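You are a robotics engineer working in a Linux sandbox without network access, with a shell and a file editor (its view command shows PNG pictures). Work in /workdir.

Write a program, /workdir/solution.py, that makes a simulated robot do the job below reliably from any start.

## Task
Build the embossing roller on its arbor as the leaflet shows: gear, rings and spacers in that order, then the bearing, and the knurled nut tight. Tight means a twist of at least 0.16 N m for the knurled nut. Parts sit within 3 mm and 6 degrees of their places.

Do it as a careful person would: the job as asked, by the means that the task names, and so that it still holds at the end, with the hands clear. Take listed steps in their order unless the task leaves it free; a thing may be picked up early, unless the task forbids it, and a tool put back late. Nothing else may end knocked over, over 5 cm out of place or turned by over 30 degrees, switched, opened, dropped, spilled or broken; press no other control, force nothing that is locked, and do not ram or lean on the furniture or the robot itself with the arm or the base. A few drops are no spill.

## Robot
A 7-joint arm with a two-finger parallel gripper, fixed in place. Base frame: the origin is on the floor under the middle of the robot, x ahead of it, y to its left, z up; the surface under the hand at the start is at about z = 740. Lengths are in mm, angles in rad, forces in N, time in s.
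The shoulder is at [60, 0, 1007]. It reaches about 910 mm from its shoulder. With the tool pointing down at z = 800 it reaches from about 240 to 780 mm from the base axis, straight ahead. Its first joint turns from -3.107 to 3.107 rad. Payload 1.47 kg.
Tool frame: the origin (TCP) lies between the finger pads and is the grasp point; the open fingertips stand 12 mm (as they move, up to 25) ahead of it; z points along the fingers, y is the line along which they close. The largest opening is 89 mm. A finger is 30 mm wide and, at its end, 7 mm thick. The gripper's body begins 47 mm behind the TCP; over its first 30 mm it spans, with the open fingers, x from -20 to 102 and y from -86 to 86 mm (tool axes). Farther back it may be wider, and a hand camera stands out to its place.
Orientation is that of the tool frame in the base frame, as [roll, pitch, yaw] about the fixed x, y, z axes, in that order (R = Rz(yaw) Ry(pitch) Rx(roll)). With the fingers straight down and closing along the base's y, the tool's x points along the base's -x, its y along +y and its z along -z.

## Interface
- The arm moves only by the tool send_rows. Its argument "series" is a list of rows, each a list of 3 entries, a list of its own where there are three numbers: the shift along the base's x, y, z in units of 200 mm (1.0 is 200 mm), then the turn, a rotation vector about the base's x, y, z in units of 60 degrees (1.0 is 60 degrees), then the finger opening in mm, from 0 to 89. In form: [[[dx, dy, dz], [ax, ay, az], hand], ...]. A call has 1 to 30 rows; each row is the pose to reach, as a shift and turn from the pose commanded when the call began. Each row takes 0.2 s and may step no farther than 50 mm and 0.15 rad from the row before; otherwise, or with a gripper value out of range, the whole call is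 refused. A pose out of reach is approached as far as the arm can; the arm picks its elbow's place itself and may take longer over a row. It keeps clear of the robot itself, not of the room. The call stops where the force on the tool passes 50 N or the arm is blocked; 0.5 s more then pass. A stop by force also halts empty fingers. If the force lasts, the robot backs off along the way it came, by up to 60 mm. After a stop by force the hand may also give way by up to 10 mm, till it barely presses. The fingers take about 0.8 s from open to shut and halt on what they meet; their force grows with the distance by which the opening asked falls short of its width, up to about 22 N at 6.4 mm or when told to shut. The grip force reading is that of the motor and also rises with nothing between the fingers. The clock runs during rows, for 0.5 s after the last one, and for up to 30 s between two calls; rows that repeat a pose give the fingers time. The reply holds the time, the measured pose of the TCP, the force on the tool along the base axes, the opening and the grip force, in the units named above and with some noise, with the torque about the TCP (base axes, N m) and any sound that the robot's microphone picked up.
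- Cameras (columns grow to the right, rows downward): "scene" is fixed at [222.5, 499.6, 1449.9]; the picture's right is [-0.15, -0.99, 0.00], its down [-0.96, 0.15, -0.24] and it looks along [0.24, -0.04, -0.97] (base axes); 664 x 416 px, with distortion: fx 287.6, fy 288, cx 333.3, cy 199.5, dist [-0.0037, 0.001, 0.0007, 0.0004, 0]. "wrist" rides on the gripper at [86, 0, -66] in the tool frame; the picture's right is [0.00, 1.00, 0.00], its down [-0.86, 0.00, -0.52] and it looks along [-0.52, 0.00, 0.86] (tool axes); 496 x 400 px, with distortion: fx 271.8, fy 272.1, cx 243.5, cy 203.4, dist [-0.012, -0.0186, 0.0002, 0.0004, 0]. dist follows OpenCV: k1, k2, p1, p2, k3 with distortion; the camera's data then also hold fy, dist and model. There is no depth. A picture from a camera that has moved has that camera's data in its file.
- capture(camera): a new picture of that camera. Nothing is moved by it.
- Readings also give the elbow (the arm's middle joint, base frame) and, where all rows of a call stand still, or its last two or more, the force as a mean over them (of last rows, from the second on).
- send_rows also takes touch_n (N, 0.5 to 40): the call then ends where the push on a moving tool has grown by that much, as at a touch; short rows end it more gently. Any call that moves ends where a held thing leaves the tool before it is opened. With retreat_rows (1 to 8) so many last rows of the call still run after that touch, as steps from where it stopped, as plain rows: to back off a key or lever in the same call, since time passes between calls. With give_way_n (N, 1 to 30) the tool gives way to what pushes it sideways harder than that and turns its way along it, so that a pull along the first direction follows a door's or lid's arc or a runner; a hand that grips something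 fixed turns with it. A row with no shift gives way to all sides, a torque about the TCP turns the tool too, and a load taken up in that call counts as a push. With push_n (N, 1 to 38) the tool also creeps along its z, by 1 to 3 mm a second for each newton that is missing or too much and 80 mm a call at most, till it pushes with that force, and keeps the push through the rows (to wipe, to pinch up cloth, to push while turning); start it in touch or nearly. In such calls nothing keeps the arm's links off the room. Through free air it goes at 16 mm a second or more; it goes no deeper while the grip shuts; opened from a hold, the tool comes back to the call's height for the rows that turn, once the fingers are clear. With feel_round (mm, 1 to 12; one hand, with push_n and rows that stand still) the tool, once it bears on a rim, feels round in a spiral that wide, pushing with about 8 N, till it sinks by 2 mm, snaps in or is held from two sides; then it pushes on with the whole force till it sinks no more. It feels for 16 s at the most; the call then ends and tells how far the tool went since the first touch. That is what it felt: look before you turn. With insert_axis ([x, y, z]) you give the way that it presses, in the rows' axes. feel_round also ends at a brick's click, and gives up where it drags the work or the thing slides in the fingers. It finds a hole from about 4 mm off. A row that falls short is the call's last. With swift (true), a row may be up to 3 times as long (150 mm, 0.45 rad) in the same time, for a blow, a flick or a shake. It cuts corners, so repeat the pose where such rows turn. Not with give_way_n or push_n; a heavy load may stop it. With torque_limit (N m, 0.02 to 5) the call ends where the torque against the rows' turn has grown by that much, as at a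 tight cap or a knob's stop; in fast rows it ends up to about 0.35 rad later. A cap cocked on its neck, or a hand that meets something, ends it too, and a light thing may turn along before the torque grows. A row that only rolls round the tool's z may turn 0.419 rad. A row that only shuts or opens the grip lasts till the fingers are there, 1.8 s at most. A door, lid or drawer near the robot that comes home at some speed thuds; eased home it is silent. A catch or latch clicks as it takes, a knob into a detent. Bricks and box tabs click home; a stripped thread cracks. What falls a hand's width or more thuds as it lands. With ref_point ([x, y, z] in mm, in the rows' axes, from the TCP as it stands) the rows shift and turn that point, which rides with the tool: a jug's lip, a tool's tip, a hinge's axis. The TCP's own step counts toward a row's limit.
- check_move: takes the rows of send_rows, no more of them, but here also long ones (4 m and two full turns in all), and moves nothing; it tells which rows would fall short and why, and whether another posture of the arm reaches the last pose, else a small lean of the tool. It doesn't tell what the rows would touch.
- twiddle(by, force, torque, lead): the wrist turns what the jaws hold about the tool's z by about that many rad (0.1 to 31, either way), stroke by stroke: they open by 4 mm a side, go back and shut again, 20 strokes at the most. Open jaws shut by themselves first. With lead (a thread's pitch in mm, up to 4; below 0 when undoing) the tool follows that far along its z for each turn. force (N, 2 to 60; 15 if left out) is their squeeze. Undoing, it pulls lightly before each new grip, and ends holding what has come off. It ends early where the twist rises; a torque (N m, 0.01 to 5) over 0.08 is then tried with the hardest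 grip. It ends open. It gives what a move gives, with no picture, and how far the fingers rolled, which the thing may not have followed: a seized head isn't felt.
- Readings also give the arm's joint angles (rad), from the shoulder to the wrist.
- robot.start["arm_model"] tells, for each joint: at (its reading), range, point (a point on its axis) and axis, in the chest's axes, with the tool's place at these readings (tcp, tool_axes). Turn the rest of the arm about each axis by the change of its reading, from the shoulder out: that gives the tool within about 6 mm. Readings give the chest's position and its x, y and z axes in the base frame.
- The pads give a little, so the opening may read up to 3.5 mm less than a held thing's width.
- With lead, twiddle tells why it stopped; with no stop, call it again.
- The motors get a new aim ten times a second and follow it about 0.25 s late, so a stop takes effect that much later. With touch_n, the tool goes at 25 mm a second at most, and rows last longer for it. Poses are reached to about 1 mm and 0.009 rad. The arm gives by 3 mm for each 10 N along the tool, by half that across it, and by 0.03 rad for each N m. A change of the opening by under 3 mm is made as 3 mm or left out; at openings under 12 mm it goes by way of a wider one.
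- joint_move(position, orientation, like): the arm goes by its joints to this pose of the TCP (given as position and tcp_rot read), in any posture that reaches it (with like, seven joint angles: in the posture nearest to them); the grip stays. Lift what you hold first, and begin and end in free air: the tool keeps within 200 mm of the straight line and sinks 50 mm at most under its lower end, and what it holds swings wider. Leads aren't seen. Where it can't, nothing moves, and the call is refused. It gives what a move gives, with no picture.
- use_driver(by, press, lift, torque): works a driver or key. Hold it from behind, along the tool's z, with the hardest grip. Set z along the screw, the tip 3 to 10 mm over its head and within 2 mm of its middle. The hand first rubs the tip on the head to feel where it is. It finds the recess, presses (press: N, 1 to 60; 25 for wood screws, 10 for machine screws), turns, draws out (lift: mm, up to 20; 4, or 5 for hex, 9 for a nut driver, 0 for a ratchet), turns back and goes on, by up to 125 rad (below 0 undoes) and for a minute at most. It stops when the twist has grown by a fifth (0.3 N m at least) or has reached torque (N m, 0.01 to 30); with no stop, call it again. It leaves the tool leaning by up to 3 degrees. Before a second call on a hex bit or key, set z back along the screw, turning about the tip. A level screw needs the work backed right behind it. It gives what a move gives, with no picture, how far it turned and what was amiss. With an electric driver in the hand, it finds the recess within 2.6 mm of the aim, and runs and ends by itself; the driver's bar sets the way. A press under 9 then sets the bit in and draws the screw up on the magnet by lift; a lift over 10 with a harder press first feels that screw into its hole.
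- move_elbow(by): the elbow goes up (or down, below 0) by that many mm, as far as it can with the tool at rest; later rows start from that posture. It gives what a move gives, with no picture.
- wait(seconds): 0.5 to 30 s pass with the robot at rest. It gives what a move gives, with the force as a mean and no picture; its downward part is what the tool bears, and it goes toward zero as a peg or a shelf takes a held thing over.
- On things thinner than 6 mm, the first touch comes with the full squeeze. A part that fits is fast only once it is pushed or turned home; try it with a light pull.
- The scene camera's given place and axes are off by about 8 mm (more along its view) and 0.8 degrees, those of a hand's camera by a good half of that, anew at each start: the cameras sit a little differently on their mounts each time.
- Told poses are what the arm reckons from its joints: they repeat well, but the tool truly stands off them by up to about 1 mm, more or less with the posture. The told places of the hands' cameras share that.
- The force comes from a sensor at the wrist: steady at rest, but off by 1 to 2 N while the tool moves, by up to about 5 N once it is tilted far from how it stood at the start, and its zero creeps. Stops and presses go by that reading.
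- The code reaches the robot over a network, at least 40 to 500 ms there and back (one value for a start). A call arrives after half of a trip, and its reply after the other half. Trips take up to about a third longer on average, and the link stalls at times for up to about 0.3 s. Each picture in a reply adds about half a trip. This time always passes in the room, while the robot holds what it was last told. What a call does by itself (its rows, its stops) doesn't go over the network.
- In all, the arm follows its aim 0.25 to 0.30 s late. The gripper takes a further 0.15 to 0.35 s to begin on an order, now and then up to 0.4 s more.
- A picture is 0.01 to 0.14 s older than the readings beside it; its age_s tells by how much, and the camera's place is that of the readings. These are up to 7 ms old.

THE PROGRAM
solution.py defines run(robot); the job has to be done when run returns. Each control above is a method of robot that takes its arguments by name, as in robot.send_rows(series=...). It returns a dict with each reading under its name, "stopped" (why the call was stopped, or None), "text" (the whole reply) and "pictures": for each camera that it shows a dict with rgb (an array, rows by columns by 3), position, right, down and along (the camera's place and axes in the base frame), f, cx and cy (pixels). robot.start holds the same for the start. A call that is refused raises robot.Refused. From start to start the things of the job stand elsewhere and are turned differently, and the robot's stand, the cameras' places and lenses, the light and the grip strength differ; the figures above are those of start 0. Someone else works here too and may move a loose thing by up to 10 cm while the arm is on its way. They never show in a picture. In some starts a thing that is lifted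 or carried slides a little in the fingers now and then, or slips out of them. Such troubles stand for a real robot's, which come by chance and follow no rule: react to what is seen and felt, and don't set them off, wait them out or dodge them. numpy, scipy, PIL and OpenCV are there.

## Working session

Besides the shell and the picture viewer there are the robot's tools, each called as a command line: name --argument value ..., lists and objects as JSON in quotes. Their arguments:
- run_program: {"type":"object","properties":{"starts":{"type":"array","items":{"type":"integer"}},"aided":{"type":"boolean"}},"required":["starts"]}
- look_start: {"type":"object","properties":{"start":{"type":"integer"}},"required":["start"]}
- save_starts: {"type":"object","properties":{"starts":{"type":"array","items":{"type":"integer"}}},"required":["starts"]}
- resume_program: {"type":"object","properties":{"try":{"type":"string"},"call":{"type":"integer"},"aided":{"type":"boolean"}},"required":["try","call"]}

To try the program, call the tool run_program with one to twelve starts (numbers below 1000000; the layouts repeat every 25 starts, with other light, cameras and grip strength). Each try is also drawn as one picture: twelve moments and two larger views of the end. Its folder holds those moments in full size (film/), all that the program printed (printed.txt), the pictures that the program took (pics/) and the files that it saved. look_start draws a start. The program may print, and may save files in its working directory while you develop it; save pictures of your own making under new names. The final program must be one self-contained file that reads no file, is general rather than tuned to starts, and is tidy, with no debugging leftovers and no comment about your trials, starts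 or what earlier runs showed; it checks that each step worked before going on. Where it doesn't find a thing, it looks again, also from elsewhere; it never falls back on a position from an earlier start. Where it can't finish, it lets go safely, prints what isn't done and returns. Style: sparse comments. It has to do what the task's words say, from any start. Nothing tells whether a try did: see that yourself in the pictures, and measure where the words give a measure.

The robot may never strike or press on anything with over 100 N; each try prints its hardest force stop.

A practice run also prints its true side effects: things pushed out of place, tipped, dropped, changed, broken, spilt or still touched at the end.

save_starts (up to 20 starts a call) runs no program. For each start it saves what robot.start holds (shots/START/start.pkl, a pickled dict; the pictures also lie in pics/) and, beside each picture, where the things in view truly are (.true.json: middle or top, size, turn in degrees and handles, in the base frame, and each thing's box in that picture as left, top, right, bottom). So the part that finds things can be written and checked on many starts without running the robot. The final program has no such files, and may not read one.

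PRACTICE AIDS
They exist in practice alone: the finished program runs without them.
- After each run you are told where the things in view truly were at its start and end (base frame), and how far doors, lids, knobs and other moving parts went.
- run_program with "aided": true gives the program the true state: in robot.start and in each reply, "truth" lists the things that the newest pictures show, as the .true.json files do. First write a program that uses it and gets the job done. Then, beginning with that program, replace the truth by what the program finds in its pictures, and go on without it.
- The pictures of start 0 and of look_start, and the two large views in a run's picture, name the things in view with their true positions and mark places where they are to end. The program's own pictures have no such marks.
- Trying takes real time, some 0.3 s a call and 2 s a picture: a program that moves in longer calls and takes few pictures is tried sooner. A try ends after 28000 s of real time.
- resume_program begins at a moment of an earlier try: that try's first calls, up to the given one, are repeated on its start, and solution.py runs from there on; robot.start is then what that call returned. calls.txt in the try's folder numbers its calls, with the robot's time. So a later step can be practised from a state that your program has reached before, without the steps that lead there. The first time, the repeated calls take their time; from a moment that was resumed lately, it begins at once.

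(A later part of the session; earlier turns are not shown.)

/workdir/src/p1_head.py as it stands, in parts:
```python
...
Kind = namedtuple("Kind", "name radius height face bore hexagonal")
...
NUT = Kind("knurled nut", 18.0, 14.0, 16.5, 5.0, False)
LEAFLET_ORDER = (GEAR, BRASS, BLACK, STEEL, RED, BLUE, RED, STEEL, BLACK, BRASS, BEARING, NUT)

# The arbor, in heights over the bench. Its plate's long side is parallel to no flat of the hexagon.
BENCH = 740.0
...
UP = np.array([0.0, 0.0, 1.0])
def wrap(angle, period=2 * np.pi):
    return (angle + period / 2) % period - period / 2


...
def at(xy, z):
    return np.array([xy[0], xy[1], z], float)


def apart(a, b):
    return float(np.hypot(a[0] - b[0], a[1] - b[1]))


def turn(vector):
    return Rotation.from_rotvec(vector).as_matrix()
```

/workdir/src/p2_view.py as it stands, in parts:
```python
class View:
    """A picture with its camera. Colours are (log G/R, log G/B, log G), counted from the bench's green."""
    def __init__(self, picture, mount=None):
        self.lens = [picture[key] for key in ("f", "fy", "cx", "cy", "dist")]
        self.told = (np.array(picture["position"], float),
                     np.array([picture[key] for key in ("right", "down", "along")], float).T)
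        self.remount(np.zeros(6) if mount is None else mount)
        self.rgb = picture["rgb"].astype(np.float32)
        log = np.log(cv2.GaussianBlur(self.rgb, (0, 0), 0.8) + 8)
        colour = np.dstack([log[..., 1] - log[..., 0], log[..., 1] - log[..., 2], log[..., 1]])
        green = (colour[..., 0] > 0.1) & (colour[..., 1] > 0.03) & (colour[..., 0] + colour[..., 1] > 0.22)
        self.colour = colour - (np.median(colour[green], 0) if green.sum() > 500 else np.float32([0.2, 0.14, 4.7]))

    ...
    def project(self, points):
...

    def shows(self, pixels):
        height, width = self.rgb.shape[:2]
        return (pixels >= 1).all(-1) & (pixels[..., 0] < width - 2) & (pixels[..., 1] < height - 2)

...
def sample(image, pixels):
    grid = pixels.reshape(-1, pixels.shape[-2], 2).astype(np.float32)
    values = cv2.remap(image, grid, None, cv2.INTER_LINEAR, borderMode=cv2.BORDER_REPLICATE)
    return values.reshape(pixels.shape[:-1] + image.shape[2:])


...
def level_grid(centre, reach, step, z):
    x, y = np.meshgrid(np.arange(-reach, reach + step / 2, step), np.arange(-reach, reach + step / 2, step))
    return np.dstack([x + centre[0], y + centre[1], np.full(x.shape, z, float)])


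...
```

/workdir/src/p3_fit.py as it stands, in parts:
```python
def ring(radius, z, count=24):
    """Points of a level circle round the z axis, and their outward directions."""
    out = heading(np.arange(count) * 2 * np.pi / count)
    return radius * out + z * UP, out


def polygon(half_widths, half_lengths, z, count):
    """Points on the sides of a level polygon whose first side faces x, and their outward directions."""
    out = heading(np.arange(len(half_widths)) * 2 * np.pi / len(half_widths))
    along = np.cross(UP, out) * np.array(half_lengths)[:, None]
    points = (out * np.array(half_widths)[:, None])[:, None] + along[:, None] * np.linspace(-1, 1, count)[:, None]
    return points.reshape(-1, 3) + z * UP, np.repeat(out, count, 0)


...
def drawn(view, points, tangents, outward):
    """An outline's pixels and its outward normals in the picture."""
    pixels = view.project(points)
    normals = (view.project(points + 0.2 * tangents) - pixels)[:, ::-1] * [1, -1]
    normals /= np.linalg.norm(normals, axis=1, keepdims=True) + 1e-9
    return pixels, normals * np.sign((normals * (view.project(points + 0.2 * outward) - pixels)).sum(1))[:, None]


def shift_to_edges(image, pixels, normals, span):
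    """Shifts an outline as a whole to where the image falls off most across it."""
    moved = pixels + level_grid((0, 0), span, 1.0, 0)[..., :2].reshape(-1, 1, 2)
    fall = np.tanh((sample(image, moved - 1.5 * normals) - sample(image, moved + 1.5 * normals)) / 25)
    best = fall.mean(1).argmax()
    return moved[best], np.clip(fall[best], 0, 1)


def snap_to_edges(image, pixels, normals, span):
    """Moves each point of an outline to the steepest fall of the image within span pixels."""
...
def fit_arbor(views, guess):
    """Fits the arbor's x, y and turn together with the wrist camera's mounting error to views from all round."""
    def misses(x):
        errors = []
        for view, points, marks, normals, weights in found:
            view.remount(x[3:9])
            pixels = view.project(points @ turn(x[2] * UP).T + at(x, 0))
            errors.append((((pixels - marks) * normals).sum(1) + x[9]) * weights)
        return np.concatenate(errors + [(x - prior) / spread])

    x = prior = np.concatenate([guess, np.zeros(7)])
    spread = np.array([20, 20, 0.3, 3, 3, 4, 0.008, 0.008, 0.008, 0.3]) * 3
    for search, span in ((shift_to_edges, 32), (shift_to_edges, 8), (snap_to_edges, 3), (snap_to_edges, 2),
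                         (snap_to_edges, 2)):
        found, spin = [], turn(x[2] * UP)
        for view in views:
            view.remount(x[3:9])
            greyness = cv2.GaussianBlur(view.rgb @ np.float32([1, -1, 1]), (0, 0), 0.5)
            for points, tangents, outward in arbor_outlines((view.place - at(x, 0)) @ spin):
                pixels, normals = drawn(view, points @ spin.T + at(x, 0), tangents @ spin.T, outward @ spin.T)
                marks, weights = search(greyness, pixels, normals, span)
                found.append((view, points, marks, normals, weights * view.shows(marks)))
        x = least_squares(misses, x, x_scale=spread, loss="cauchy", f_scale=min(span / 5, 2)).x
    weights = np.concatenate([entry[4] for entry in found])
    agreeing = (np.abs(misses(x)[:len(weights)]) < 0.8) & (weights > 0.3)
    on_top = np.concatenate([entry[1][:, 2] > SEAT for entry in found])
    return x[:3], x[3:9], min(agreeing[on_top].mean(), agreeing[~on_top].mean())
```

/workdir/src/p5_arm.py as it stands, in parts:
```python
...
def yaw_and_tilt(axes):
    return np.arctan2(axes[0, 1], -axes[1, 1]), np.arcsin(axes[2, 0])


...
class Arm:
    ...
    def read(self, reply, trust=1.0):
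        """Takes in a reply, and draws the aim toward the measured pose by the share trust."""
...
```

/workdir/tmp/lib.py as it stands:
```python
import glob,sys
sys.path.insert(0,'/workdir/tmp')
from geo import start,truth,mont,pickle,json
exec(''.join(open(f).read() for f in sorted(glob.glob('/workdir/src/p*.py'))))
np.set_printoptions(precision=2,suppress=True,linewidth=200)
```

View /workdir/tmp/a.png

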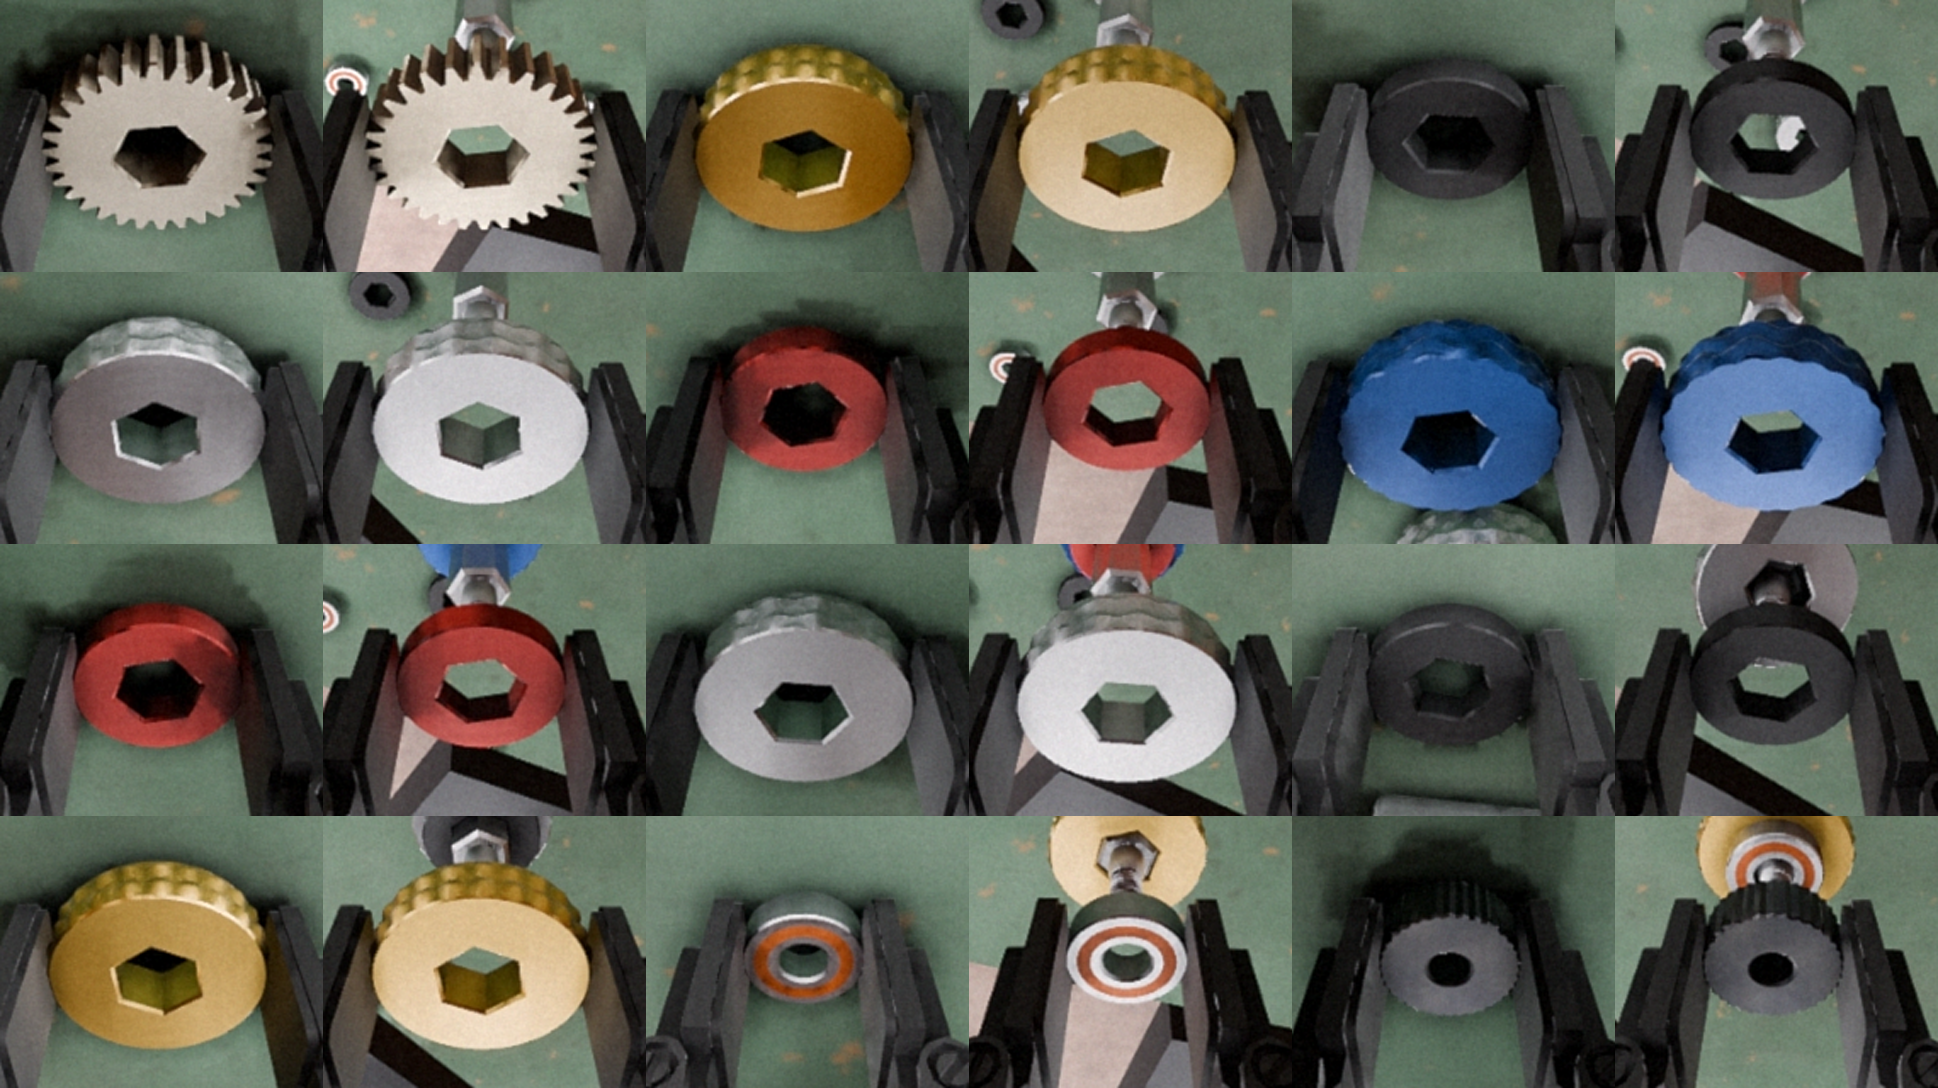

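```bash
cd /workdir; python3 - <<'E'
import re
s=open('src/p1_head.py').read()
a=s.index('GEAR = ');b=s.index('LEAFLET_ORDER')
s=s[:a]+'''GEAR = Kind("drive gear", 29.0, 12.0, 23.8, 10.0, True)
BRASS = Kind("brass dot ring", 28.0, 14.0, 25.3, 10.0, True)
STEEL = Kind("steel quilting ring", 28.0, 14.0, 25.3, 10.0, True)
BLUE = Kind("blued wave ring", 28.0, 14.0, 25.6, 10.0, True)
BLACK = Kind("black spacer", 22.0, 9.0, 20.6, 10.0, True)
RED = Kind("red spacer", 22.0, 9.0, 20.6, 10.0, True)
BEARING = Kind("ball bearing", 16.0, 10.0, 12.5, 8.9, False)
NUT = Kind("knurled nut", 18.0, 14.0, 16.4, 5.4, False)
'''+s[b:]
s=s.replace("Its plate's long side is parallel to no flat of the hexagon.","Two flats of its hexagon face along the plate's length.")
open('src/p1_head.py','w').write(s)
E
cat > src/p4_parts.py <<'E'
def face_outline(kind):
    """The edges of a part's flat top: points, tangents, and the ways that lead off the face."""
    rim, rim_out = ring(kind.face, 0, 48)
    hole, hole_out = polygon([kind.bore] * 6, [0.42 * kind.bore] * 6, 0, 6) if kind.hexagonal else ring(kind.bore, 0, 36)
    out = np.vstack([rim_out, -hole_out])
    return np.stack([np.vstack([rim, hole]), np.cross(UP, out), out])


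def fit_face(view, kind, guess, reach):
    """Fits a part's level top within reach of guess: its middle, the turn of its bore, and a score up to 1."""
    def posed(x):
        points, tangents, outward = outline @ turn(x[2] * UP).T
        return points + at(x, guess[2]), tangents, outward

    def settle(x, marks, normals, weights):
        def misses(y):
            errors = ((view.project(posed(y)[0]) - marks) * normals).sum(1) * weights
            return np.append(errors, y - x)
        return least_squares(misses, x, x_scale=[1, 1, 0.1], loss="cauchy", f_scale=0.7).x

    outline = face_outline(kind)
    tones = sample(view.smooth, view.project(ring((kind.face + kind.bore) / 2, 0, 48)[0] + guess))
    tone = np.median(tones[np.argsort(tones[:, 2] / (tones[:, 0] + 8))[:6]] if kind is BEARING else tones, 0)
    likeness = np.linalg.norm(view.smooth - tone, axis=-1) * np.float32(-150 / (np.linalg.norm(tone) + 30))
    x = np.array([guess[0], guess[1], 0.0])
    for span in (round(reach * view.scale(guess)) + 1, 2):
        tries = []
        for angle in np.radians(np.arange(0, 60, 7.5)) if kind.hexagonal else [0.0]:
            pixels, normals = drawn(view, *posed([x[0], x[1], angle]))
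            tries.append((angle, normals, *shift_to_edges(likeness, pixels, normals, span)))
        angle, normals, marks, weights = max(tries, key=lambda entry: entry[3].sum())
        x = settle(np.array([x[0], x[1], angle]), marks, normals, 10.0)
    for span in (2, 1.5, 1.5):
        pixels, normals = drawn(view, *posed(x))
        marks, weights = snap_to_edges(likeness, pixels, normals, span)
        x = settle(x, marks, normals, weights)
    agreeing = weights * (np.linalg.norm(marks - pixels, axis=1) < 1.2)
    fit_face.last = (pixels, marks, normals, weights)
    return at(x, guess[2]), x[2], float(np.sqrt(agreeing[:48].mean() * agreeing[48:].mean()))


E
python3 - <<'E'
s=open('/workdir/src/p2_view.py').read()
s=s.replace('''        self.rgb = picture["rgb"].astype(np.float32)
        log = np.log(cv2.GaussianBlur(self.rgb, (0, 0), 0.8) + 8)
''','''        self.smooth = cv2.GaussianBlur(picture["rgb"].astype(np.float32), (0, 0), 0.7)
        log = np.log(self.smooth + 8)
''').replace('self.rgb.shape','self.smooth.shape').replace('''    def shows(self''','''    def scale(self, point):
        """Pixels per mm at a point."""
        return self.lens[0] / max((point - self.place) @ self.axes[:, 2], 20)

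    def shows(self''')
open('/workdir/src/p2_view.py','w').write(s)
s=open('/workdir/src/p3_fit.py').read()
s=s.replace('cv2.GaussianBlur(view.rgb @ np.float32([1, -1, 1]), (0, 0), 0.5)','view.smooth @ np.float32([1, -1, 1])')
open('/workdir/src/p3_fit.py','w').write(s)
E
cat >> tmp/lib.py <<'E'
KINDS={k.name:k for k in LEAFLET_ORDER}
mo=pickle.load(open('/workdir/tmp/mo.pkl','rb'))
def logs():
    for k in (0,2,4,5,7,8,10,21,23,24):
        yield k,pickle.load(open(f'/workdir/runs/00{7 if k==2 else 8}_start{k}/log.pkl','rb'))
E
cat > tmp/t1.py <<'E'
exec(open('tmp/lib.py').read())
import time
rng=np.random.default_rng(0);R={};ims=[]
for k,L in logs():
    for n,pic,T,rep in L:
        if n!='low': continue
        v=View(pic,mo[k][1]);p=np.array(rep['position'])
        t=min(T,key=lambda t:apart(t['centre'],p));kd=KINDS[t['name']]
        if apart(t['centre'],p)>10: print('moved',k,kd.name);continue
        g=at(t['centre'],BENCH+kd.height)+at(rng.uniform(-4,4,2),0)
        t0=time.time();c,yaw,q=fit_face(v,kd,g,7);dt=time.time()-t0
        px,mk,nr,w=fit_face.last;d=((mk-px)*nr).sum(1)/v.scale(c)
        ro=np.median(d[:48][w[:48]>.3]);ri=-np.median(d[48:][w[48:]>.3])
        R.setdefault(kd.name,[]).append([k,*(c-t['centre'])[:2],np.degrees(wrap(yaw-np.radians(t['yaw']),np.pi/3)),q,ro,ri,dt])
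for n,r in R.items(): print(n);print(np.array(r))
E
python3 tmp/t1.py
```

```text
moved 5 brass dot ring
moved 24 brass dot ring
drive gear
[[ 0.   -0.91  0.58  8.63  0.14  0.57 -0.27  0.05]
 [ 4.    0.32  0.37  0.94  0.35  0.46 -0.2   0.04]
 [23.   -0.44 -1.34  0.65  0.29  0.63 -0.26  0.05]
 [24.    1.81 -0.36  1.5   0.41  0.53 -0.4   0.04]]
brass dot ring
[[ 0.   -0.38  0.77  8.38  0.42  0.    0.27  0.04]
 [ 4.    0.31  2.06 -0.95  0.47  0.07 -0.07  0.04]
 [ 7.   -0.71  0.98 -0.74  0.49  0.14 -0.17  0.05]
 [21.   -0.75 -1.32  1.46  0.42  0.07 -0.14  0.04]
 [23.    0.21 -1.02  9.44  0.5   0.32  0.06  0.05]]
black spacer
[[  0.    -1.35   0.87 -14.3    0.62   0.34   0.14   0.05]
 [  0.    -1.09  -0.11  -2.77   0.5    0.21  -0.38   0.04]
 [  4.    -0.38   0.59  -1.02   0.5    0.33  -0.27   0.04]
 [  4.    -0.61   0.31  -0.8    0.6    0.1   -0.13   0.04]
 [  8.    -0.42   0.83 -10.18   0.5    0.55   0.14   0.04]
 [ 10.    -0.33  -0.76   1.97   0.51   0.35  -0.03   0.04]
 [ 10.    -1.03  -0.68   5.24   0.65   0.34  -0.28   0.03]
 [ 21.    -0.     0.81   0.69   0.62   0.14  -0.21   0.03]
 [ 24.     1.86  -0.61   0.24   0.56  -0.07  -0.13   0.03]]
blued wave ring
[[ 0.   -0.9  -0.45  0.28  0.34  0.57 -0.07  0.04]
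 [ 5.    0.02 -1.1   1.13  0.37  0.59 -0.03  0.04]]
ball bearing
[[  0.    -1.24   0.97   1.02   0.74   0.34   0.34   0.03]
 [  4.     0.37   0.3   11.99   0.99   0.27   0.47   0.03]
 [  7.    -0.68   1.07  -6.02   0.48   0.49   0.21   0.03]
 [  8.     0.15   0.12 -12.33   0.89   0.41   0.34   0.03]
 [ 10.    -0.54  -0.58 -25.     0.9    0.21   0.55   0.02]
 [ 24.     1.51  -0.99 -12.01   1.     0.07   0.33   0.03]]
knurled nut
[[  0.    -0.52  -0.34  21.37   0.53   0.27  -0.07   0.02]
 [  4.     1.47   0.36 -21.01   0.62   0.1    0.33   0.03]
 [  7.    -0.82   0.87   8.01   0.66   0.     0.07   0.03]
 [  8.     0.6    0.32  24.08   0.61   0.27   0.27   0.03]
 [ 21.     1.06   1.39 -22.02   0.55   0.14   0.07   0.03]
 [ 23.     1.21  -1.12   7.99   0.61   0.23   0.26   0.03]]
red spacer
[[ 4.    0.06  0.07 -0.29  0.5   0.47 -0.    0.03]
 [ 5.    0.3  -0.08  1.02  0.53  0.44 -0.13  0.04]
 [ 7.    0.11  0.78  0.34  0.45  0.14 -0.    0.04]
 [ 8.    0.62 -0.38  0.91  0.4  -0.14 -0.27  0.04]
 [10.   -0.08 -0.78 -0.67  0.28  0.69 -0.1   0.03]]
steel quilting ring
[[ 5.    0.57  0.24 -2.05  0.53  0.23  0.16  0.05]
 [ 8.   -0.21  1.59  1.32  0.51  0.27  0.13  0.05]
 [10.   -0.35  0.58 -1.39  0.43  0.   -0.    0.04]
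 [21.    1.97  1.01  0.2   0.46  0.07 -0.07  0.04]]
```

```bash
cd /workdir; cat >> tmp/lib.py <<'E'
def overlay(pic,px,mk,w,half=55,z=3):
    c=px[:48].mean(0).round().astype(int);im=cv2.copyMakeBorder(pic['rgb'],half,half,half,half,0)[c[1]:c[1]+2*half,c[0]:c[0]+2*half]
    im=cv2.resize(im,None,fx=z,fy=z,interpolation=cv2.INTER_CUBIC)
    for p,m,ww in zip(px,mk,w):
        q=((p-c+half+.5)*z-.5).round().astype(int);cv2.circle(im,tuple(map(int,q)),1,(0,255,0) if ww>.3 else (255,0,255),-1)
    return im
E
sed -i 's/^        R.setdefault/        ims.append(overlay(pic,px,mk,w,58,2.2))\n        R.setdefault/; s/^for n,r in R.items().*/cv2.imwrite("tmp\/a.png",mont(ims[:35],7)[...,::-1])/' tmp/t1.py; python3 tmp/t1.py
```

```text
moved 5 brass dot ring
moved 24 brass dot ring
```

View /workdir/tmp/a.png

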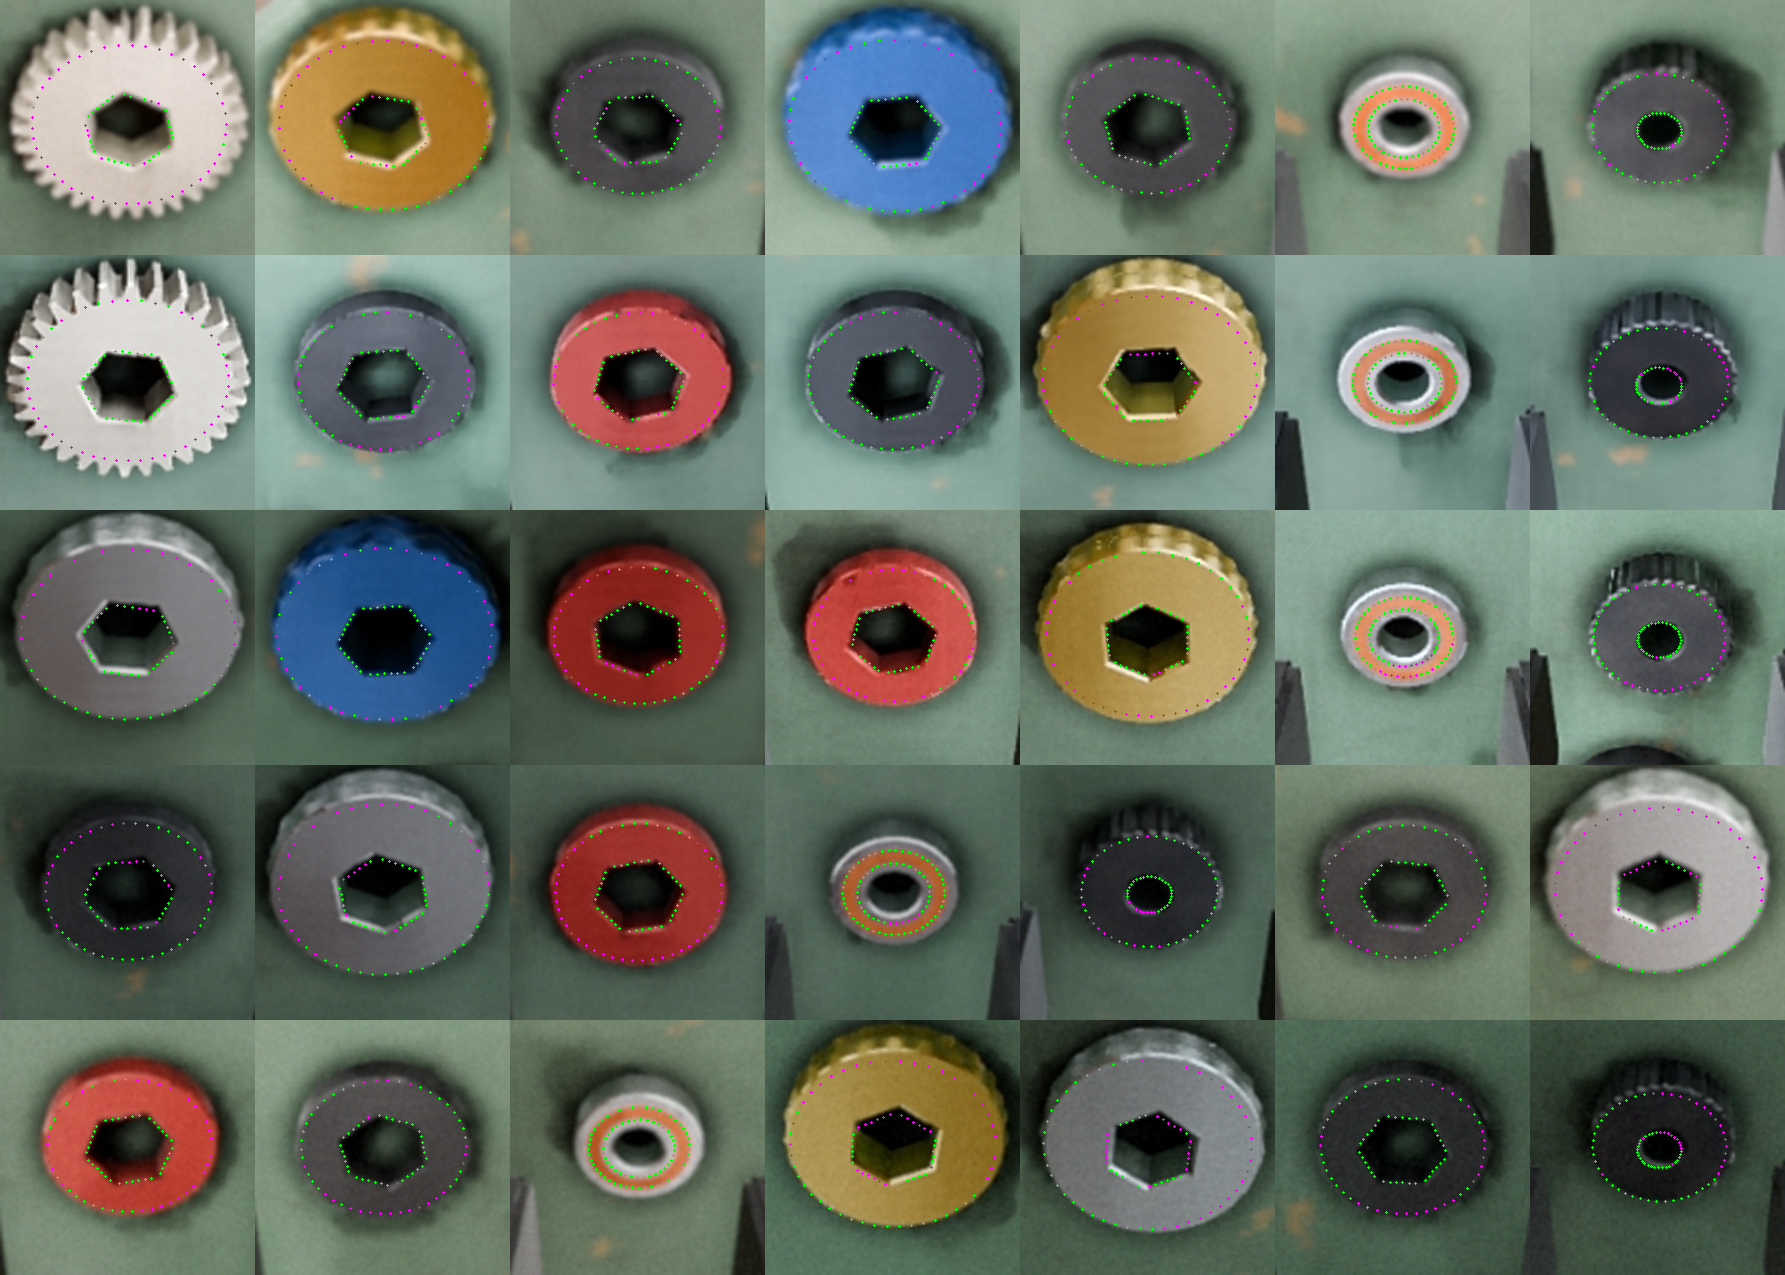

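```bash
cd /workdir; cat > tmp/t2.py <<'E'
exec(open('tmp/lib.py').read())
R={}
def one(v,kd,g,tag):
    best=[]
    for df in (0,.5,1,1.5,2):
        k2=kd._replace(face=kd.face+df,bore=kd.bore+df*.4) if kd is not BEARING else kd
        c,yaw,q=fit_face(v,k2,g,5);px,mk,nr,w=fit_face.last;d=((mk-px)*nr).sum(1)/v.scale(c)
        ro=np.median(d[:48][w[:48]>.3]);ri=-np.median(d[48:][w[48:]>.3])
        best.append((q,k2.face+ro,k2.bore+ri,*(c-g)[:2]))
    R.setdefault(kd.name,[]).append((tag,*max(best)))
for k,L in logs():
    for n,pic,T,rep in L:
        if n!='low': continue
        v=View(pic,mo[k][1]);p=np.array(rep['position'])
        t=min(T,key=lambda t:apart(t['centre'],p));kd=KINDS[t['name']]
        if apart(t['centre'],p)<10: one(v,kd,at(t['centre'],BENCH+kd.height),k)
L=pickle.load(open('runs/006_start2/log.pkl','rb'))
for kd,r in zip(LEAFLET_ORDER,[r for n,r in L if n=='grip']):
    one(View(r['pictures']['wrist'],mo[2][1]),kd,at(r['reading']['position'],BENCH+kd.height),100)
for n,r in R.items(): print(n);print(np.array(r))
E
python3 tmp/t2.py
```

```text
drive gear
[[  0.     0.3   25.     9.99  -0.93   1.17]
 [  4.     0.43  24.7   10.37   0.32   1.52]
 [ 23.     0.4   24.63   9.74  -0.77  -0.68]
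 [ 24.     0.43  24.33   9.67   1.83  -0.43]
 [100.     0.54  24.83  10.3   -0.59  -0.43]]
brass dot ring
[[  0.     0.75  26.1   10.5   -0.48   0.46]
 [  4.     0.7   26.23  10.47   0.16   1.31]
 [  7.     0.85  26.58  10.47   0.46   0.74]
 [ 21.     0.83  26.66  10.46  -0.2    0.09]
 [ 23.     0.82  26.2   10.34  -0.81  -0.57]
 [100.     0.87  26.2   10.5   -0.68  -0.43]
 [100.     0.83  26.2   10.45  -0.62   0.16]]
black spacer
[[  0.     0.73  21.17  10.34  -1.07   1.09]
 [  0.     0.56  21.17   9.86  -1.25   0.37]
 [  4.     0.68  21.53  10.4    0.42   0.86]
 [  4.     0.72  21.17  10.4   -0.01   0.27]
 [  8.     0.75  21.24  10.41  -0.29   0.67]
 [ 10.     0.59  21.1   10.27   0.16  -0.52]
 [ 10.     0.65  20.94   9.72  -1.03  -0.71]
 [ 21.     0.7   21.17  10.03   0.53   0.85]
 [ 24.     0.56  21.03  10.27   1.79  -1.14]
 [100.     0.8   21.38  10.48  -0.44   0.99]
 [100.     0.64  21.49  10.35   0.43  -0.14]]
blued wave ring
[[  0.     0.67  26.8   10.33  -0.47  -0.05]
 [  5.     0.88  26.7   10.14   0.18  -1.39]
 [100.     0.8   26.57  10.4   -0.53  -1.19]]
ball bearing
[[  0.     0.78  12.74   9.28  -1.21   0.92]
 [  4.     1.    12.83   9.37   0.35   0.32]
 [  7.     0.49  12.78   9.11  -0.96   1.1 ]
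 [  8.     0.87  12.91   9.24   0.14   0.14]
 [ 10.     0.88  12.71   9.45  -0.55  -0.59]
 [ 24.     1.    12.63   9.17   1.51  -1.01]
 [100.     0.62  12.72   9.17   0.46   0.01]]
knurled nut
[[  0.     0.59  16.77   5.73   0.19  -0.11]
 [  4.     0.84  16.9    6.06   0.71   0.83]
 [  7.     0.82  17.02   6.01  -1.21   0.28]
 [  8.     0.85  17.07   6.     1.11   0.82]
 [ 21.     0.87  17.13   6.07   0.35   1.21]
 [ 23.     0.8   16.84   5.99   0.79  -0.75]
 [100.     0.9   17.01   5.81   0.21  -0.7 ]]
red spacer
[[  4.     0.72  21.53  10.33   0.59   0.09]
 [  5.     0.65  21.23  10.4    0.93   0.1 ]
 [  7.     0.77  22.03  10.39   0.64   0.32]
 [  8.     0.67  21.53  10.4    0.91   0.42]
 [ 10.     0.68  21.6   10.19   0.31  -0.92]
 [100.     0.69  21.37  10.12  -0.45  -0.15]
 [100.     0.71  21.55  10.35  -0.88  -0.14]]
steel quilting ring
[[  5.     0.86  26.04  10.47   0.47  -0.3 ]
 [  8.     0.75  26.23  10.47   0.29   0.9 ]
 [ 10.     0.71  26.23  10.47  -0.03  -0.42]
 [ 21.     0.77  26.4   10.6    0.61   1.26]
 [100.     0.72  26.2   10.45  -0.22   0.93]
 [100.     0.89  26.3   10.4   -0.92  -0.73]]
```

```bash
cd /workdir; python3 - <<'E'
s=open('src/p1_head.py').read()
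a=s.index('GEAR = ');b=s.index('LEAFLET_ORDER')
s=s[:a]+'''GEAR = Kind("drive gear", 29.0, 12.0, 24.9, 10.3, True)
BRASS = Kind("brass dot ring", 28.0, 14.0, 26.25, 10.45, True)
STEEL = Kind("steel quilting ring", 28.0, 14.0, 26.25, 10.45, True)
BLUE = Kind("blued wave ring", 28.0, 14.0, 26.7, 10.35, True)
BLACK = Kind("black spacer", 22.0, 9.0, 21.35, 10.35, True)
RED = Kind("red spacer", 22.0, 9.0, 21.5, 10.35, True)
BEARING = Kind("ball bearing", 16.0, 10.0, 12.8, 9.25, False)
NUT = Kind("knurled nut", 18.0, 14.0, 17.0, 6.0, False)
'''+s[b:]
open('src/p1_head.py','w').write(s)
E
echo 'for n,r in R.items(): print(n);print(np.array(r))' >> tmp/t1.py; python3 tmp/t1.py
```

```text
moved 5 brass dot ring
moved 24 brass dot ring
drive gear
[[ 0.   -1.13  1.18 13.74  0.34  0.2  -0.41  0.07]
 [ 4.    0.22  1.41  0.2   0.44  0.07 -0.07  0.05]
 [23.   -0.56 -1.24 13.19  0.43 -0.13 -0.4   0.06]
 [24.    2.36 -0.24 -3.43  0.42 -0.03 -0.27  0.05]]
brass dot ring
[[ 0.   -0.5   0.41 -0.33  0.76 -0.17  0.13  0.06]
 [ 4.    0.2   1.29  0.87  0.71 -0.07 -0.    0.04]
 [ 7.    0.46  0.72 -1.9   0.85  0.28 -0.    0.05]
 [21.   -0.05  0.01  1.3   0.8   0.14  0.14  0.05]
 [23.   -0.79 -0.57 -0.31  0.82 -0.06 -0.06  0.05]]
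black spacer
[[ 0.   -1.1   1.21 -6.02  0.75 -0.17 -0.    0.06]
 [ 0.   -1.16  0.46 -1.36  0.56 -0.07 -0.41  0.06]
 [ 4.    0.4   0.59 -0.41  0.65 -0.03  0.07  0.06]
 [ 4.   -0.02  0.26  2.17  0.72 -0.2   0.07  0.05]
 [ 8.   -0.19  0.58 -4.48  0.67 -0.14  0.21  0.05]
 [10.    0.33 -0.66  0.89  0.59 -0.21  0.14  0.04]
 [10.   -0.64 -0.92  5.86  0.58 -0.21 -0.31  0.05]
 [21.    0.71  0.86  3.88  0.67 -0.07 -0.14  0.04]
 [24.    1.81 -1.33 -2.1   0.55 -0.2  -0.07  0.04]]
blued wave ring
[[ 0.   -0.53 -0.02  0.3   0.72  0.07 -0.03  0.05]
 [ 5.    0.17 -1.4   1.44  0.87  0.07 -0.2   0.04]]
ball bearing
[[  0.    -1.27   1.21   0.99   0.75   0.     0.14   0.04]
 [  4.     0.41   0.19  11.99   1.     0.     0.13   0.02]
 [  7.    -0.75   0.66  -6.01   0.64   0.28  -0.     0.03]
 [  8.     0.38   0.25 -17.03   0.99   0.14   0.07   0.04]
 [ 10.    -0.49  -0.53 -26.25   1.    -0.07   0.21   0.03]
 [ 24.     1.47  -1.03  17.54   1.    -0.2   -0.     0.03]]
knurled nut
[[  0.    -1.87   0.15 -29.41   0.43   0.07  -0.2    0.04]
 [  4.     0.78   0.76  26.93   0.87  -0.07   0.13   0.03]
 [  7.    -1.18   0.12   8.01   0.82   0.     0.07   0.03]
 [  8.     1.03   0.79  21.59   0.85   0.     0.07   0.03]
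 [ 21.     0.23   1.26 -21.86   0.84   0.     0.07   0.03]
 [ 23.     0.75  -0.62 -13.9    0.88  -0.19   0.06   0.03]]
red spacer
[[ 4.    0.6   0.06 -1.48  0.74  0.   -0.07  0.04]
 [ 5.    0.81  0.04  0.69  0.67 -0.07 -0.13  0.05]
 [ 7.    0.76  0.08  9.28  0.73  0.07  0.04  0.05]
 [ 8.    0.93  0.4   0.38  0.66 -0.03  0.03  0.05]
 [10.    0.31 -0.98  0.12  0.64  0.07 -0.21  0.05]]
steel quilting ring
[[ 5.    0.49 -0.3  -0.28  0.85 -0.26 -0.    0.05]
 [ 8.    0.3   0.87  0.59  0.79 -0.07  0.07  0.04]
 [10.   -0.02 -0.41  0.29  0.69  0.    0.07  0.04]
 [21.    0.75  1.22 -1.08  0.77  0.03  0.07  0.04]]
```

View /workdir/tmp/a.png

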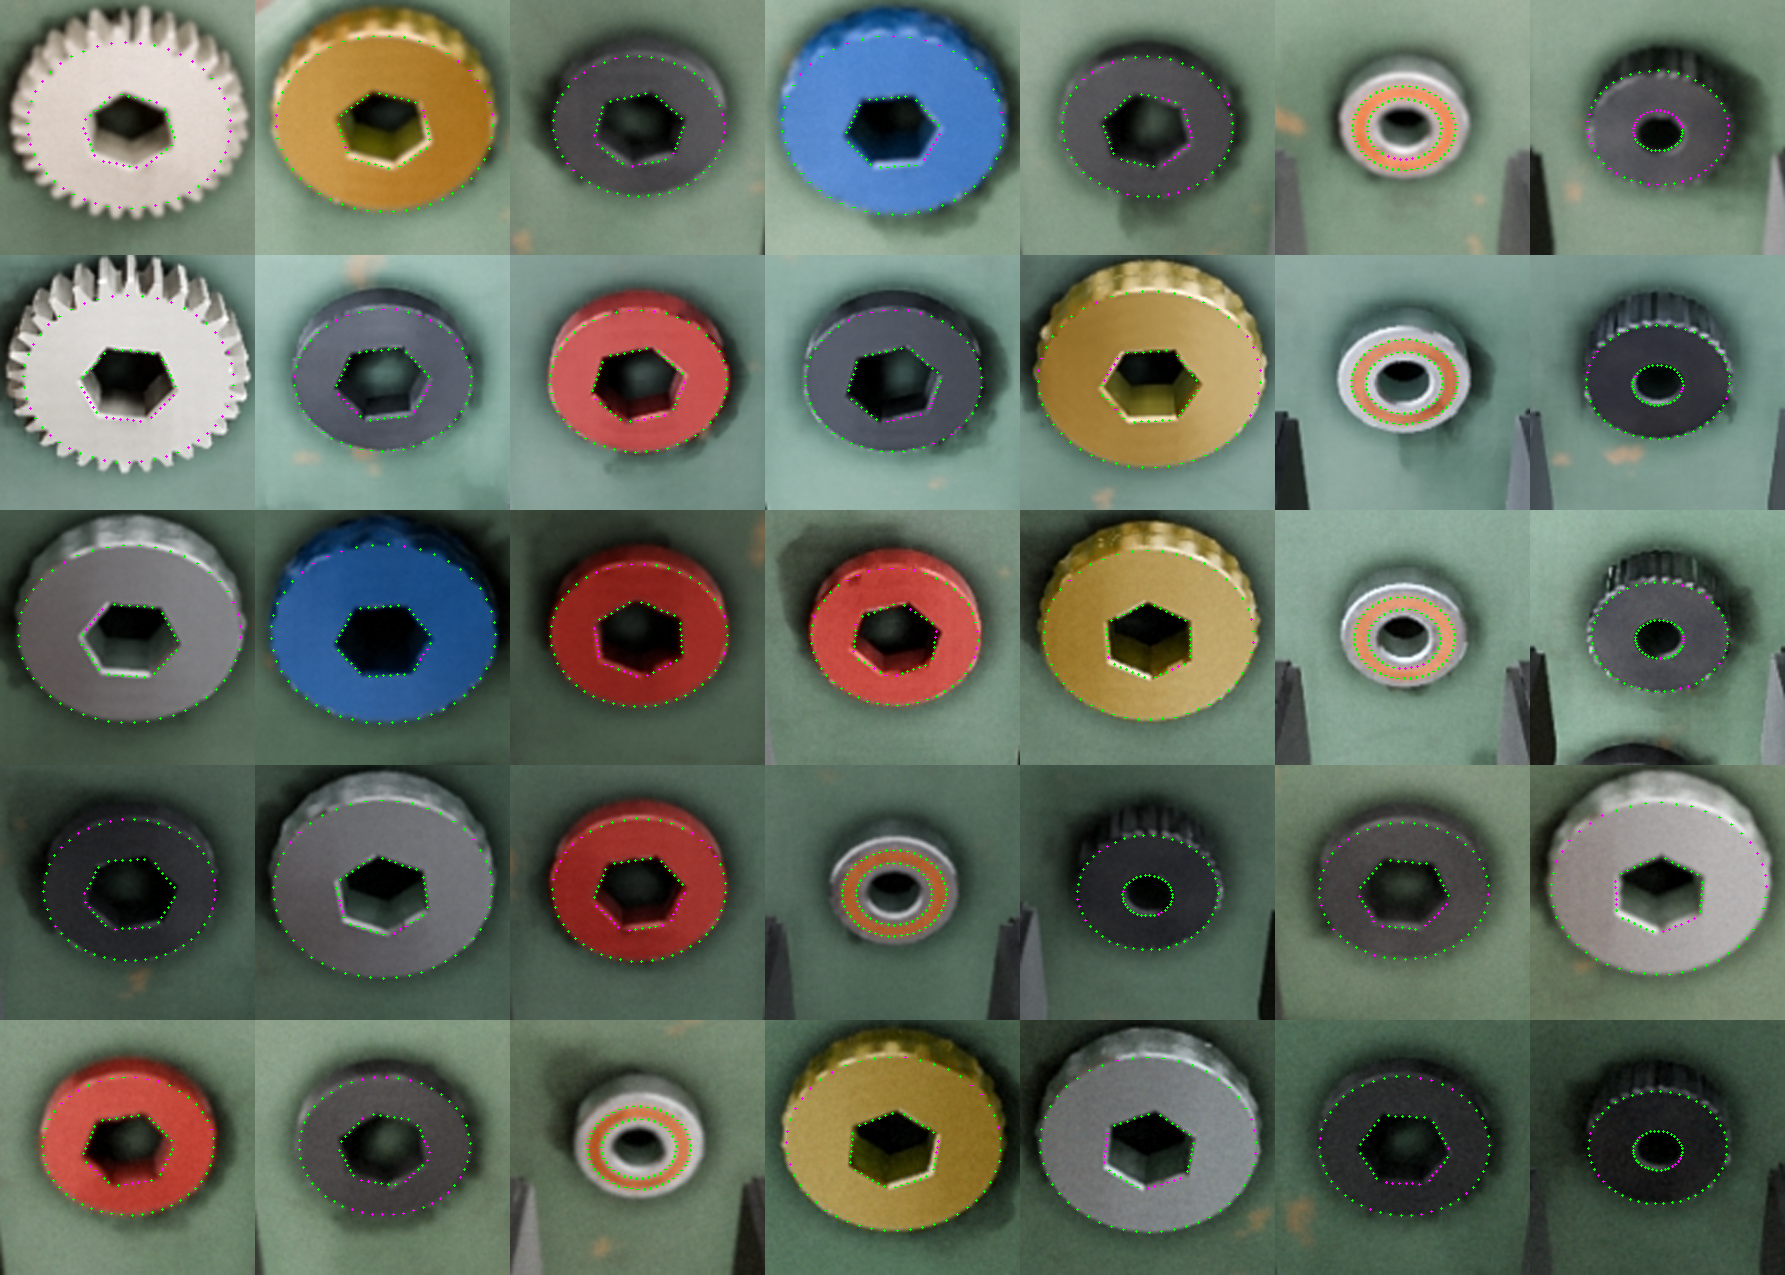

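```bash
cd /workdir; cat > src/p4_parts.py <<'E'
def face_outline(kind):
    """The edges of a part's flat top: points, tangents, and the ways that lead off the face."""
    rim, rim_out = ring(kind.face, 0, 48)
    hole, hole_out = ring(kind.bore, 0, 36)
    if kind.hexagonal:
        hole, hole_out = polygon([kind.bore] * 6, [0.42 * kind.bore] * 6, 0, 6)
    out = np.vstack([rim_out, -hole_out])
    return np.stack([np.vstack([rim, hole]), np.cross(UP, out), out])


def bore_turn(view, centre):
    """The way that one flat of a hexagonal bore faces, from the directions of the edges round it."""
    grid = level_grid(centre, 16, 0.25, centre[2])
    patch = cv2.GaussianBlur(np.sqrt(sample(view.smooth, view.project(grid)) + 4), (0, 0), 1.5)
    slope = np.gradient(patch, axis=1) + 1j * np.gradient(patch, axis=0)
    edge = np.sqrt((slope ** 2).sum(-1))
    spoke = (grid - centre) @ [1, 1j, 0]
    weight = np.abs(edge) ** 1.5 * (np.abs(np.abs(spoke) - 10.8) < 2.2)
    weight *= np.abs(np.cos(np.angle(edge) - np.angle(spoke))) > 0.8
    return np.angle((weight * np.exp(6j * np.angle(edge))).sum()) / 6


def fit_face(view, kind, guess, reach):
    """Fits a part's level top within reach of guess: its middle, the turn of its bore, and a score up to 1."""
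    outline = face_outline(kind)
    tones = sample(view.smooth, view.project(ring((kind.face + kind.bore) / 2, 0, 48)[0] + guess))
    tone = np.median(tones[np.argsort(tones[:, 2] / (tones[:, 0] + 8))[:6]] if kind is BEARING else tones, 0)
    likeness = np.linalg.norm(view.smooth - tone, axis=-1) * np.float32(-150 / (np.linalg.norm(tone) + 30))
    centre, angle = np.array(guess, float), 0.0
    for search, span in ((shift_to_edges, int(reach * view.scale(guess)) + 1), (shift_to_edges, 2),
                         (snap_to_edges, 2), (snap_to_edges, 1.5)):
        points, tangents, outward = outline @ turn(angle * UP).T
        pixels, normals = drawn(view, points + centre, tangents, outward)
        marks, strengths = search(likeness, pixels, normals, span)
        # An edge that faces the camera shows its chamfer, and so is less sure.
        sure = np.where(outward @ (centre - view.place) > -0.3 * apart(centre, view.place), 1.0, 0.4)
        weights = strengths * sure * view.shows(marks)

        def misses(shift):
            errors = ((view.project(points + centre + at(shift, 0)) - marks) * normals).sum(1)
            return np.append(errors * weights, 0.1 * shift)

        centre += at(least_squares(misses, np.zeros(2), loss="cauchy", f_scale=span / 3).x, 0)
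        if kind.hexagonal:
            angle = bore_turn(view, centre)
    fit_face.last = (pixels, marks, normals, strengths)
    agreeing = weights * (np.linalg.norm(marks - pixels, axis=1) < 1.3)
    return centre, angle, float(np.sqrt(agreeing[:48].sum() / sure[:48].sum() * agreeing[48:].sum() / sure[48:].sum()))


E
python3 tmp/t1.py
cat > tmp/t3.py <<'E'
exec(open('tmp/lib.py').read())
L=pickle.load(open('runs/006_start2/log.pkl','rb'))
G=[r for n,r in L if n=='grip'];H=[r for n,r in L if n=='held'];P=[r for n,r in L if n=='pre']
for kd,p,g,h in zip(LEAFLET_ORDER,P,G,H):
    out=[]
    for r in (g,h,p):
        v=View(r['pictures']['wrist'],mo[2][1]);pl=np.array(r['reading']['position']);ax=Rotation.from_euler('xyz',r['reading']['tcp_rot']).as_matrix()
        guess=at(pl,BENCH+kd.height) if r is not h else pl+ax@off
        c,a,q=fit_face(v,kd,guess,5);o=(c-pl)@ax
        if r is g: off=o
        out+=[*o,np.degrees(wrap(a-yaw_and_tilt(ax)[0],np.pi/3)),q]
    print(kd.name[:10].ljust(10),np.array(out))
E
python3 tmp/t3.py
```

```text
moved 5 brass dot ring
moved 24 brass dot ring
drive gear
[[ 0.   -1.25  1.36  0.37  0.42 -0.07 -0.14  0.03]
 [ 4.    0.25  1.38  0.68  0.55 -0.07 -0.13  0.03]
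 [23.   -0.58 -1.86  0.58  0.47 -0.13 -0.26  0.03]
 [24.    2.32 -0.84  0.66  0.56 -0.07 -0.27  0.03]]
brass dot ring
[[ 0.   -0.62  0.44  0.28  0.76 -0.27  0.1   0.02]
 [ 4.    0.11  1.27  0.42  0.69 -0.13 -0.07  0.03]
 [ 7.    0.63  0.78 -0.85  0.88  0.35 -0.    0.03]
 [21.   -0.15 -0.07  0.55  0.83  0.2   0.07  0.02]
 [23.   -1.   -0.69 -2.08  0.9   0.   -0.19  0.03]]
black spacer
[[ 0.   -1.08  1.1  -1.76  0.79 -0.21 -0.07  0.02]
 [ 0.   -0.87  0.46  0.11  0.6  -0.14 -0.14  0.02]
 [ 4.    0.35  0.57  0.02  0.76 -0.03  0.07  0.03]
 [ 4.   -0.02  0.28  0.04  0.79 -0.2   0.07  0.03]
 [ 8.   -0.23  0.6   0.05  0.83 -0.07  0.07  0.03]
 [10.    0.19 -0.69  0.63  0.68 -0.17  0.07  0.03]
 [10.   -0.35 -1.2   0.58  0.55 -0.14 -0.24  0.03]
 [21.    0.71  0.73  1.88  0.78 -0.07 -0.21  0.02]
 [24.    1.63 -1.01 -1.43  0.56  0.   -0.    0.03]]
blued wave ring
[[ 0.   -0.5  -0.18 -0.56  0.79  0.   -0.07  0.02]
 [ 5.    0.14 -1.43  0.22  0.93  0.   -0.26  0.02]]
ball bearing
[[  0.    -1.27   1.18   1.     0.78   0.     0.07   0.01]
 [  4.     0.41   0.24  12.     1.     0.     0.13   0.01]
 [  7.    -0.84   0.54  -6.     0.7    0.32  -0.07   0.01]
 [  8.     0.39   0.26 -17.     0.99   0.14   0.07   0.01]
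 [ 10.    -0.5   -0.63 -25.     1.    -0.1    0.21   0.01]
 [ 24.     1.54  -0.97 -12.     1.    -0.2   -0.     0.01]]
knurled nut
[[  0.     0.01   0.16  21.     0.46  -0.03  -0.2    0.01]
 [  4.     0.68   0.75 -21.     0.89  -0.07   0.13   0.01]
 [  7.    -1.13   0.18   8.     0.82   0.     0.07   0.01]
 [  8.     1.06   0.78  24.     0.87  -0.07   0.07   0.01]
 [ 21.     0.25   1.2  -22.     0.88   0.     0.14   0.01]
 [ 23.     0.76  -0.78   8.     0.93  -0.13   0.06   0.01]]
red spacer
[[ 4.    0.52  0.03  0.03  0.84  0.03 -0.13  0.03]
 [ 5.    0.76 -0.    1.5   0.76  0.   -0.17  0.03]
 [ 7.    0.86  0.24 -0.72  0.93  0.21  0.14  0.02]
 [ 8.    0.91  0.33 -0.41  0.8   0.07 -0.07  0.02]
 [10.    0.31 -1.05 -0.9   0.8   0.14 -0.21  0.03]]
steel quilting ring
[[ 5.    0.39 -0.36  0.35  0.84 -0.2  -0.    0.03]
 [ 8.    0.21  0.83 -1.64  0.79 -0.07 -0.    0.03]
 [10.   -0.05 -0.43 -0.56  0.76  0.   -0.07  0.03]
 [21.    0.66  1.22 -1.36  0.83  0.07  0.07  0.02]]
drive gear [-0.01  0.79 11.3   7.8   0.6   0.06 -0.22 11.3   8.75  0.64 -0.12  0.43 10.9   7.26  0.6 ]
brass dot  [ 0.08 -0.83  9.8  22.12  0.92 -0.81 -0.56  9.8  22.25  0.85  0.36 -0.67  9.5  22.16  0.91]
black spac [-0.68  0.72 16.9  -4.4   0.81 -1.1  -0.55 16.9  -3.26  0.76 -0.52  0.72 16.7  -4.25  0.86]
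steel quil [ -0.74   0.5   10.1  -26.32   0.69  -1.4   -0.84  10.11 -27.72   0.8   -0.7    0.21   9.8  -27.14   0.67]
red spacer [-0.63 -0.52 16.49 12.54  0.64 -0.44 -0.27 16.5  14.01  0.8  -0.64 -0.23 16.8  12.34  0.95]
blued wave [-1.06 -0.75  8.2  10.16  0.8  -1.97  0.21  8.21  9.64  0.81  0.04 -0.25  6.2   9.43  0.85]
red spacer [-0.23  0.85 15.1  10.9   0.75 -0.76  0.05 15.1  12.78  0.86 -0.1   0.93 12.7  12.32  0.9 ]
steel quil [-0.83 -1.03  8.19 -4.97  0.91 -1.21 -0.25  8.19 -5.56  0.88 -1.09 -1.14  8.09 -5.42  0.89]
black spac [ -0.2   -0.33  16.4  -17.54   0.62  -1.53  -0.49  16.4  -14.44   0.81  -0.18   0.1   16.1  -12.92   0.71]
brass dot  [ -0.11   0.72   9.2  -22.94   0.81  -0.57  -0.36   9.2  -23.33   0.75   0.11   0.74   9.   -23.91   0.82]
ball beari [ -0.52  -0.19  16.6   14.82   0.88  -2.25  -0.23  16.61 -16.16   1.    -0.3    0.64  16.4   14.82   0.96]
knurled nu [ 0.35  0.53 12.3  29.51  0.85  0.77 -0.79 12.3  -9.1   0.74  0.45  0.24 12.5  29.51  0.92]
```

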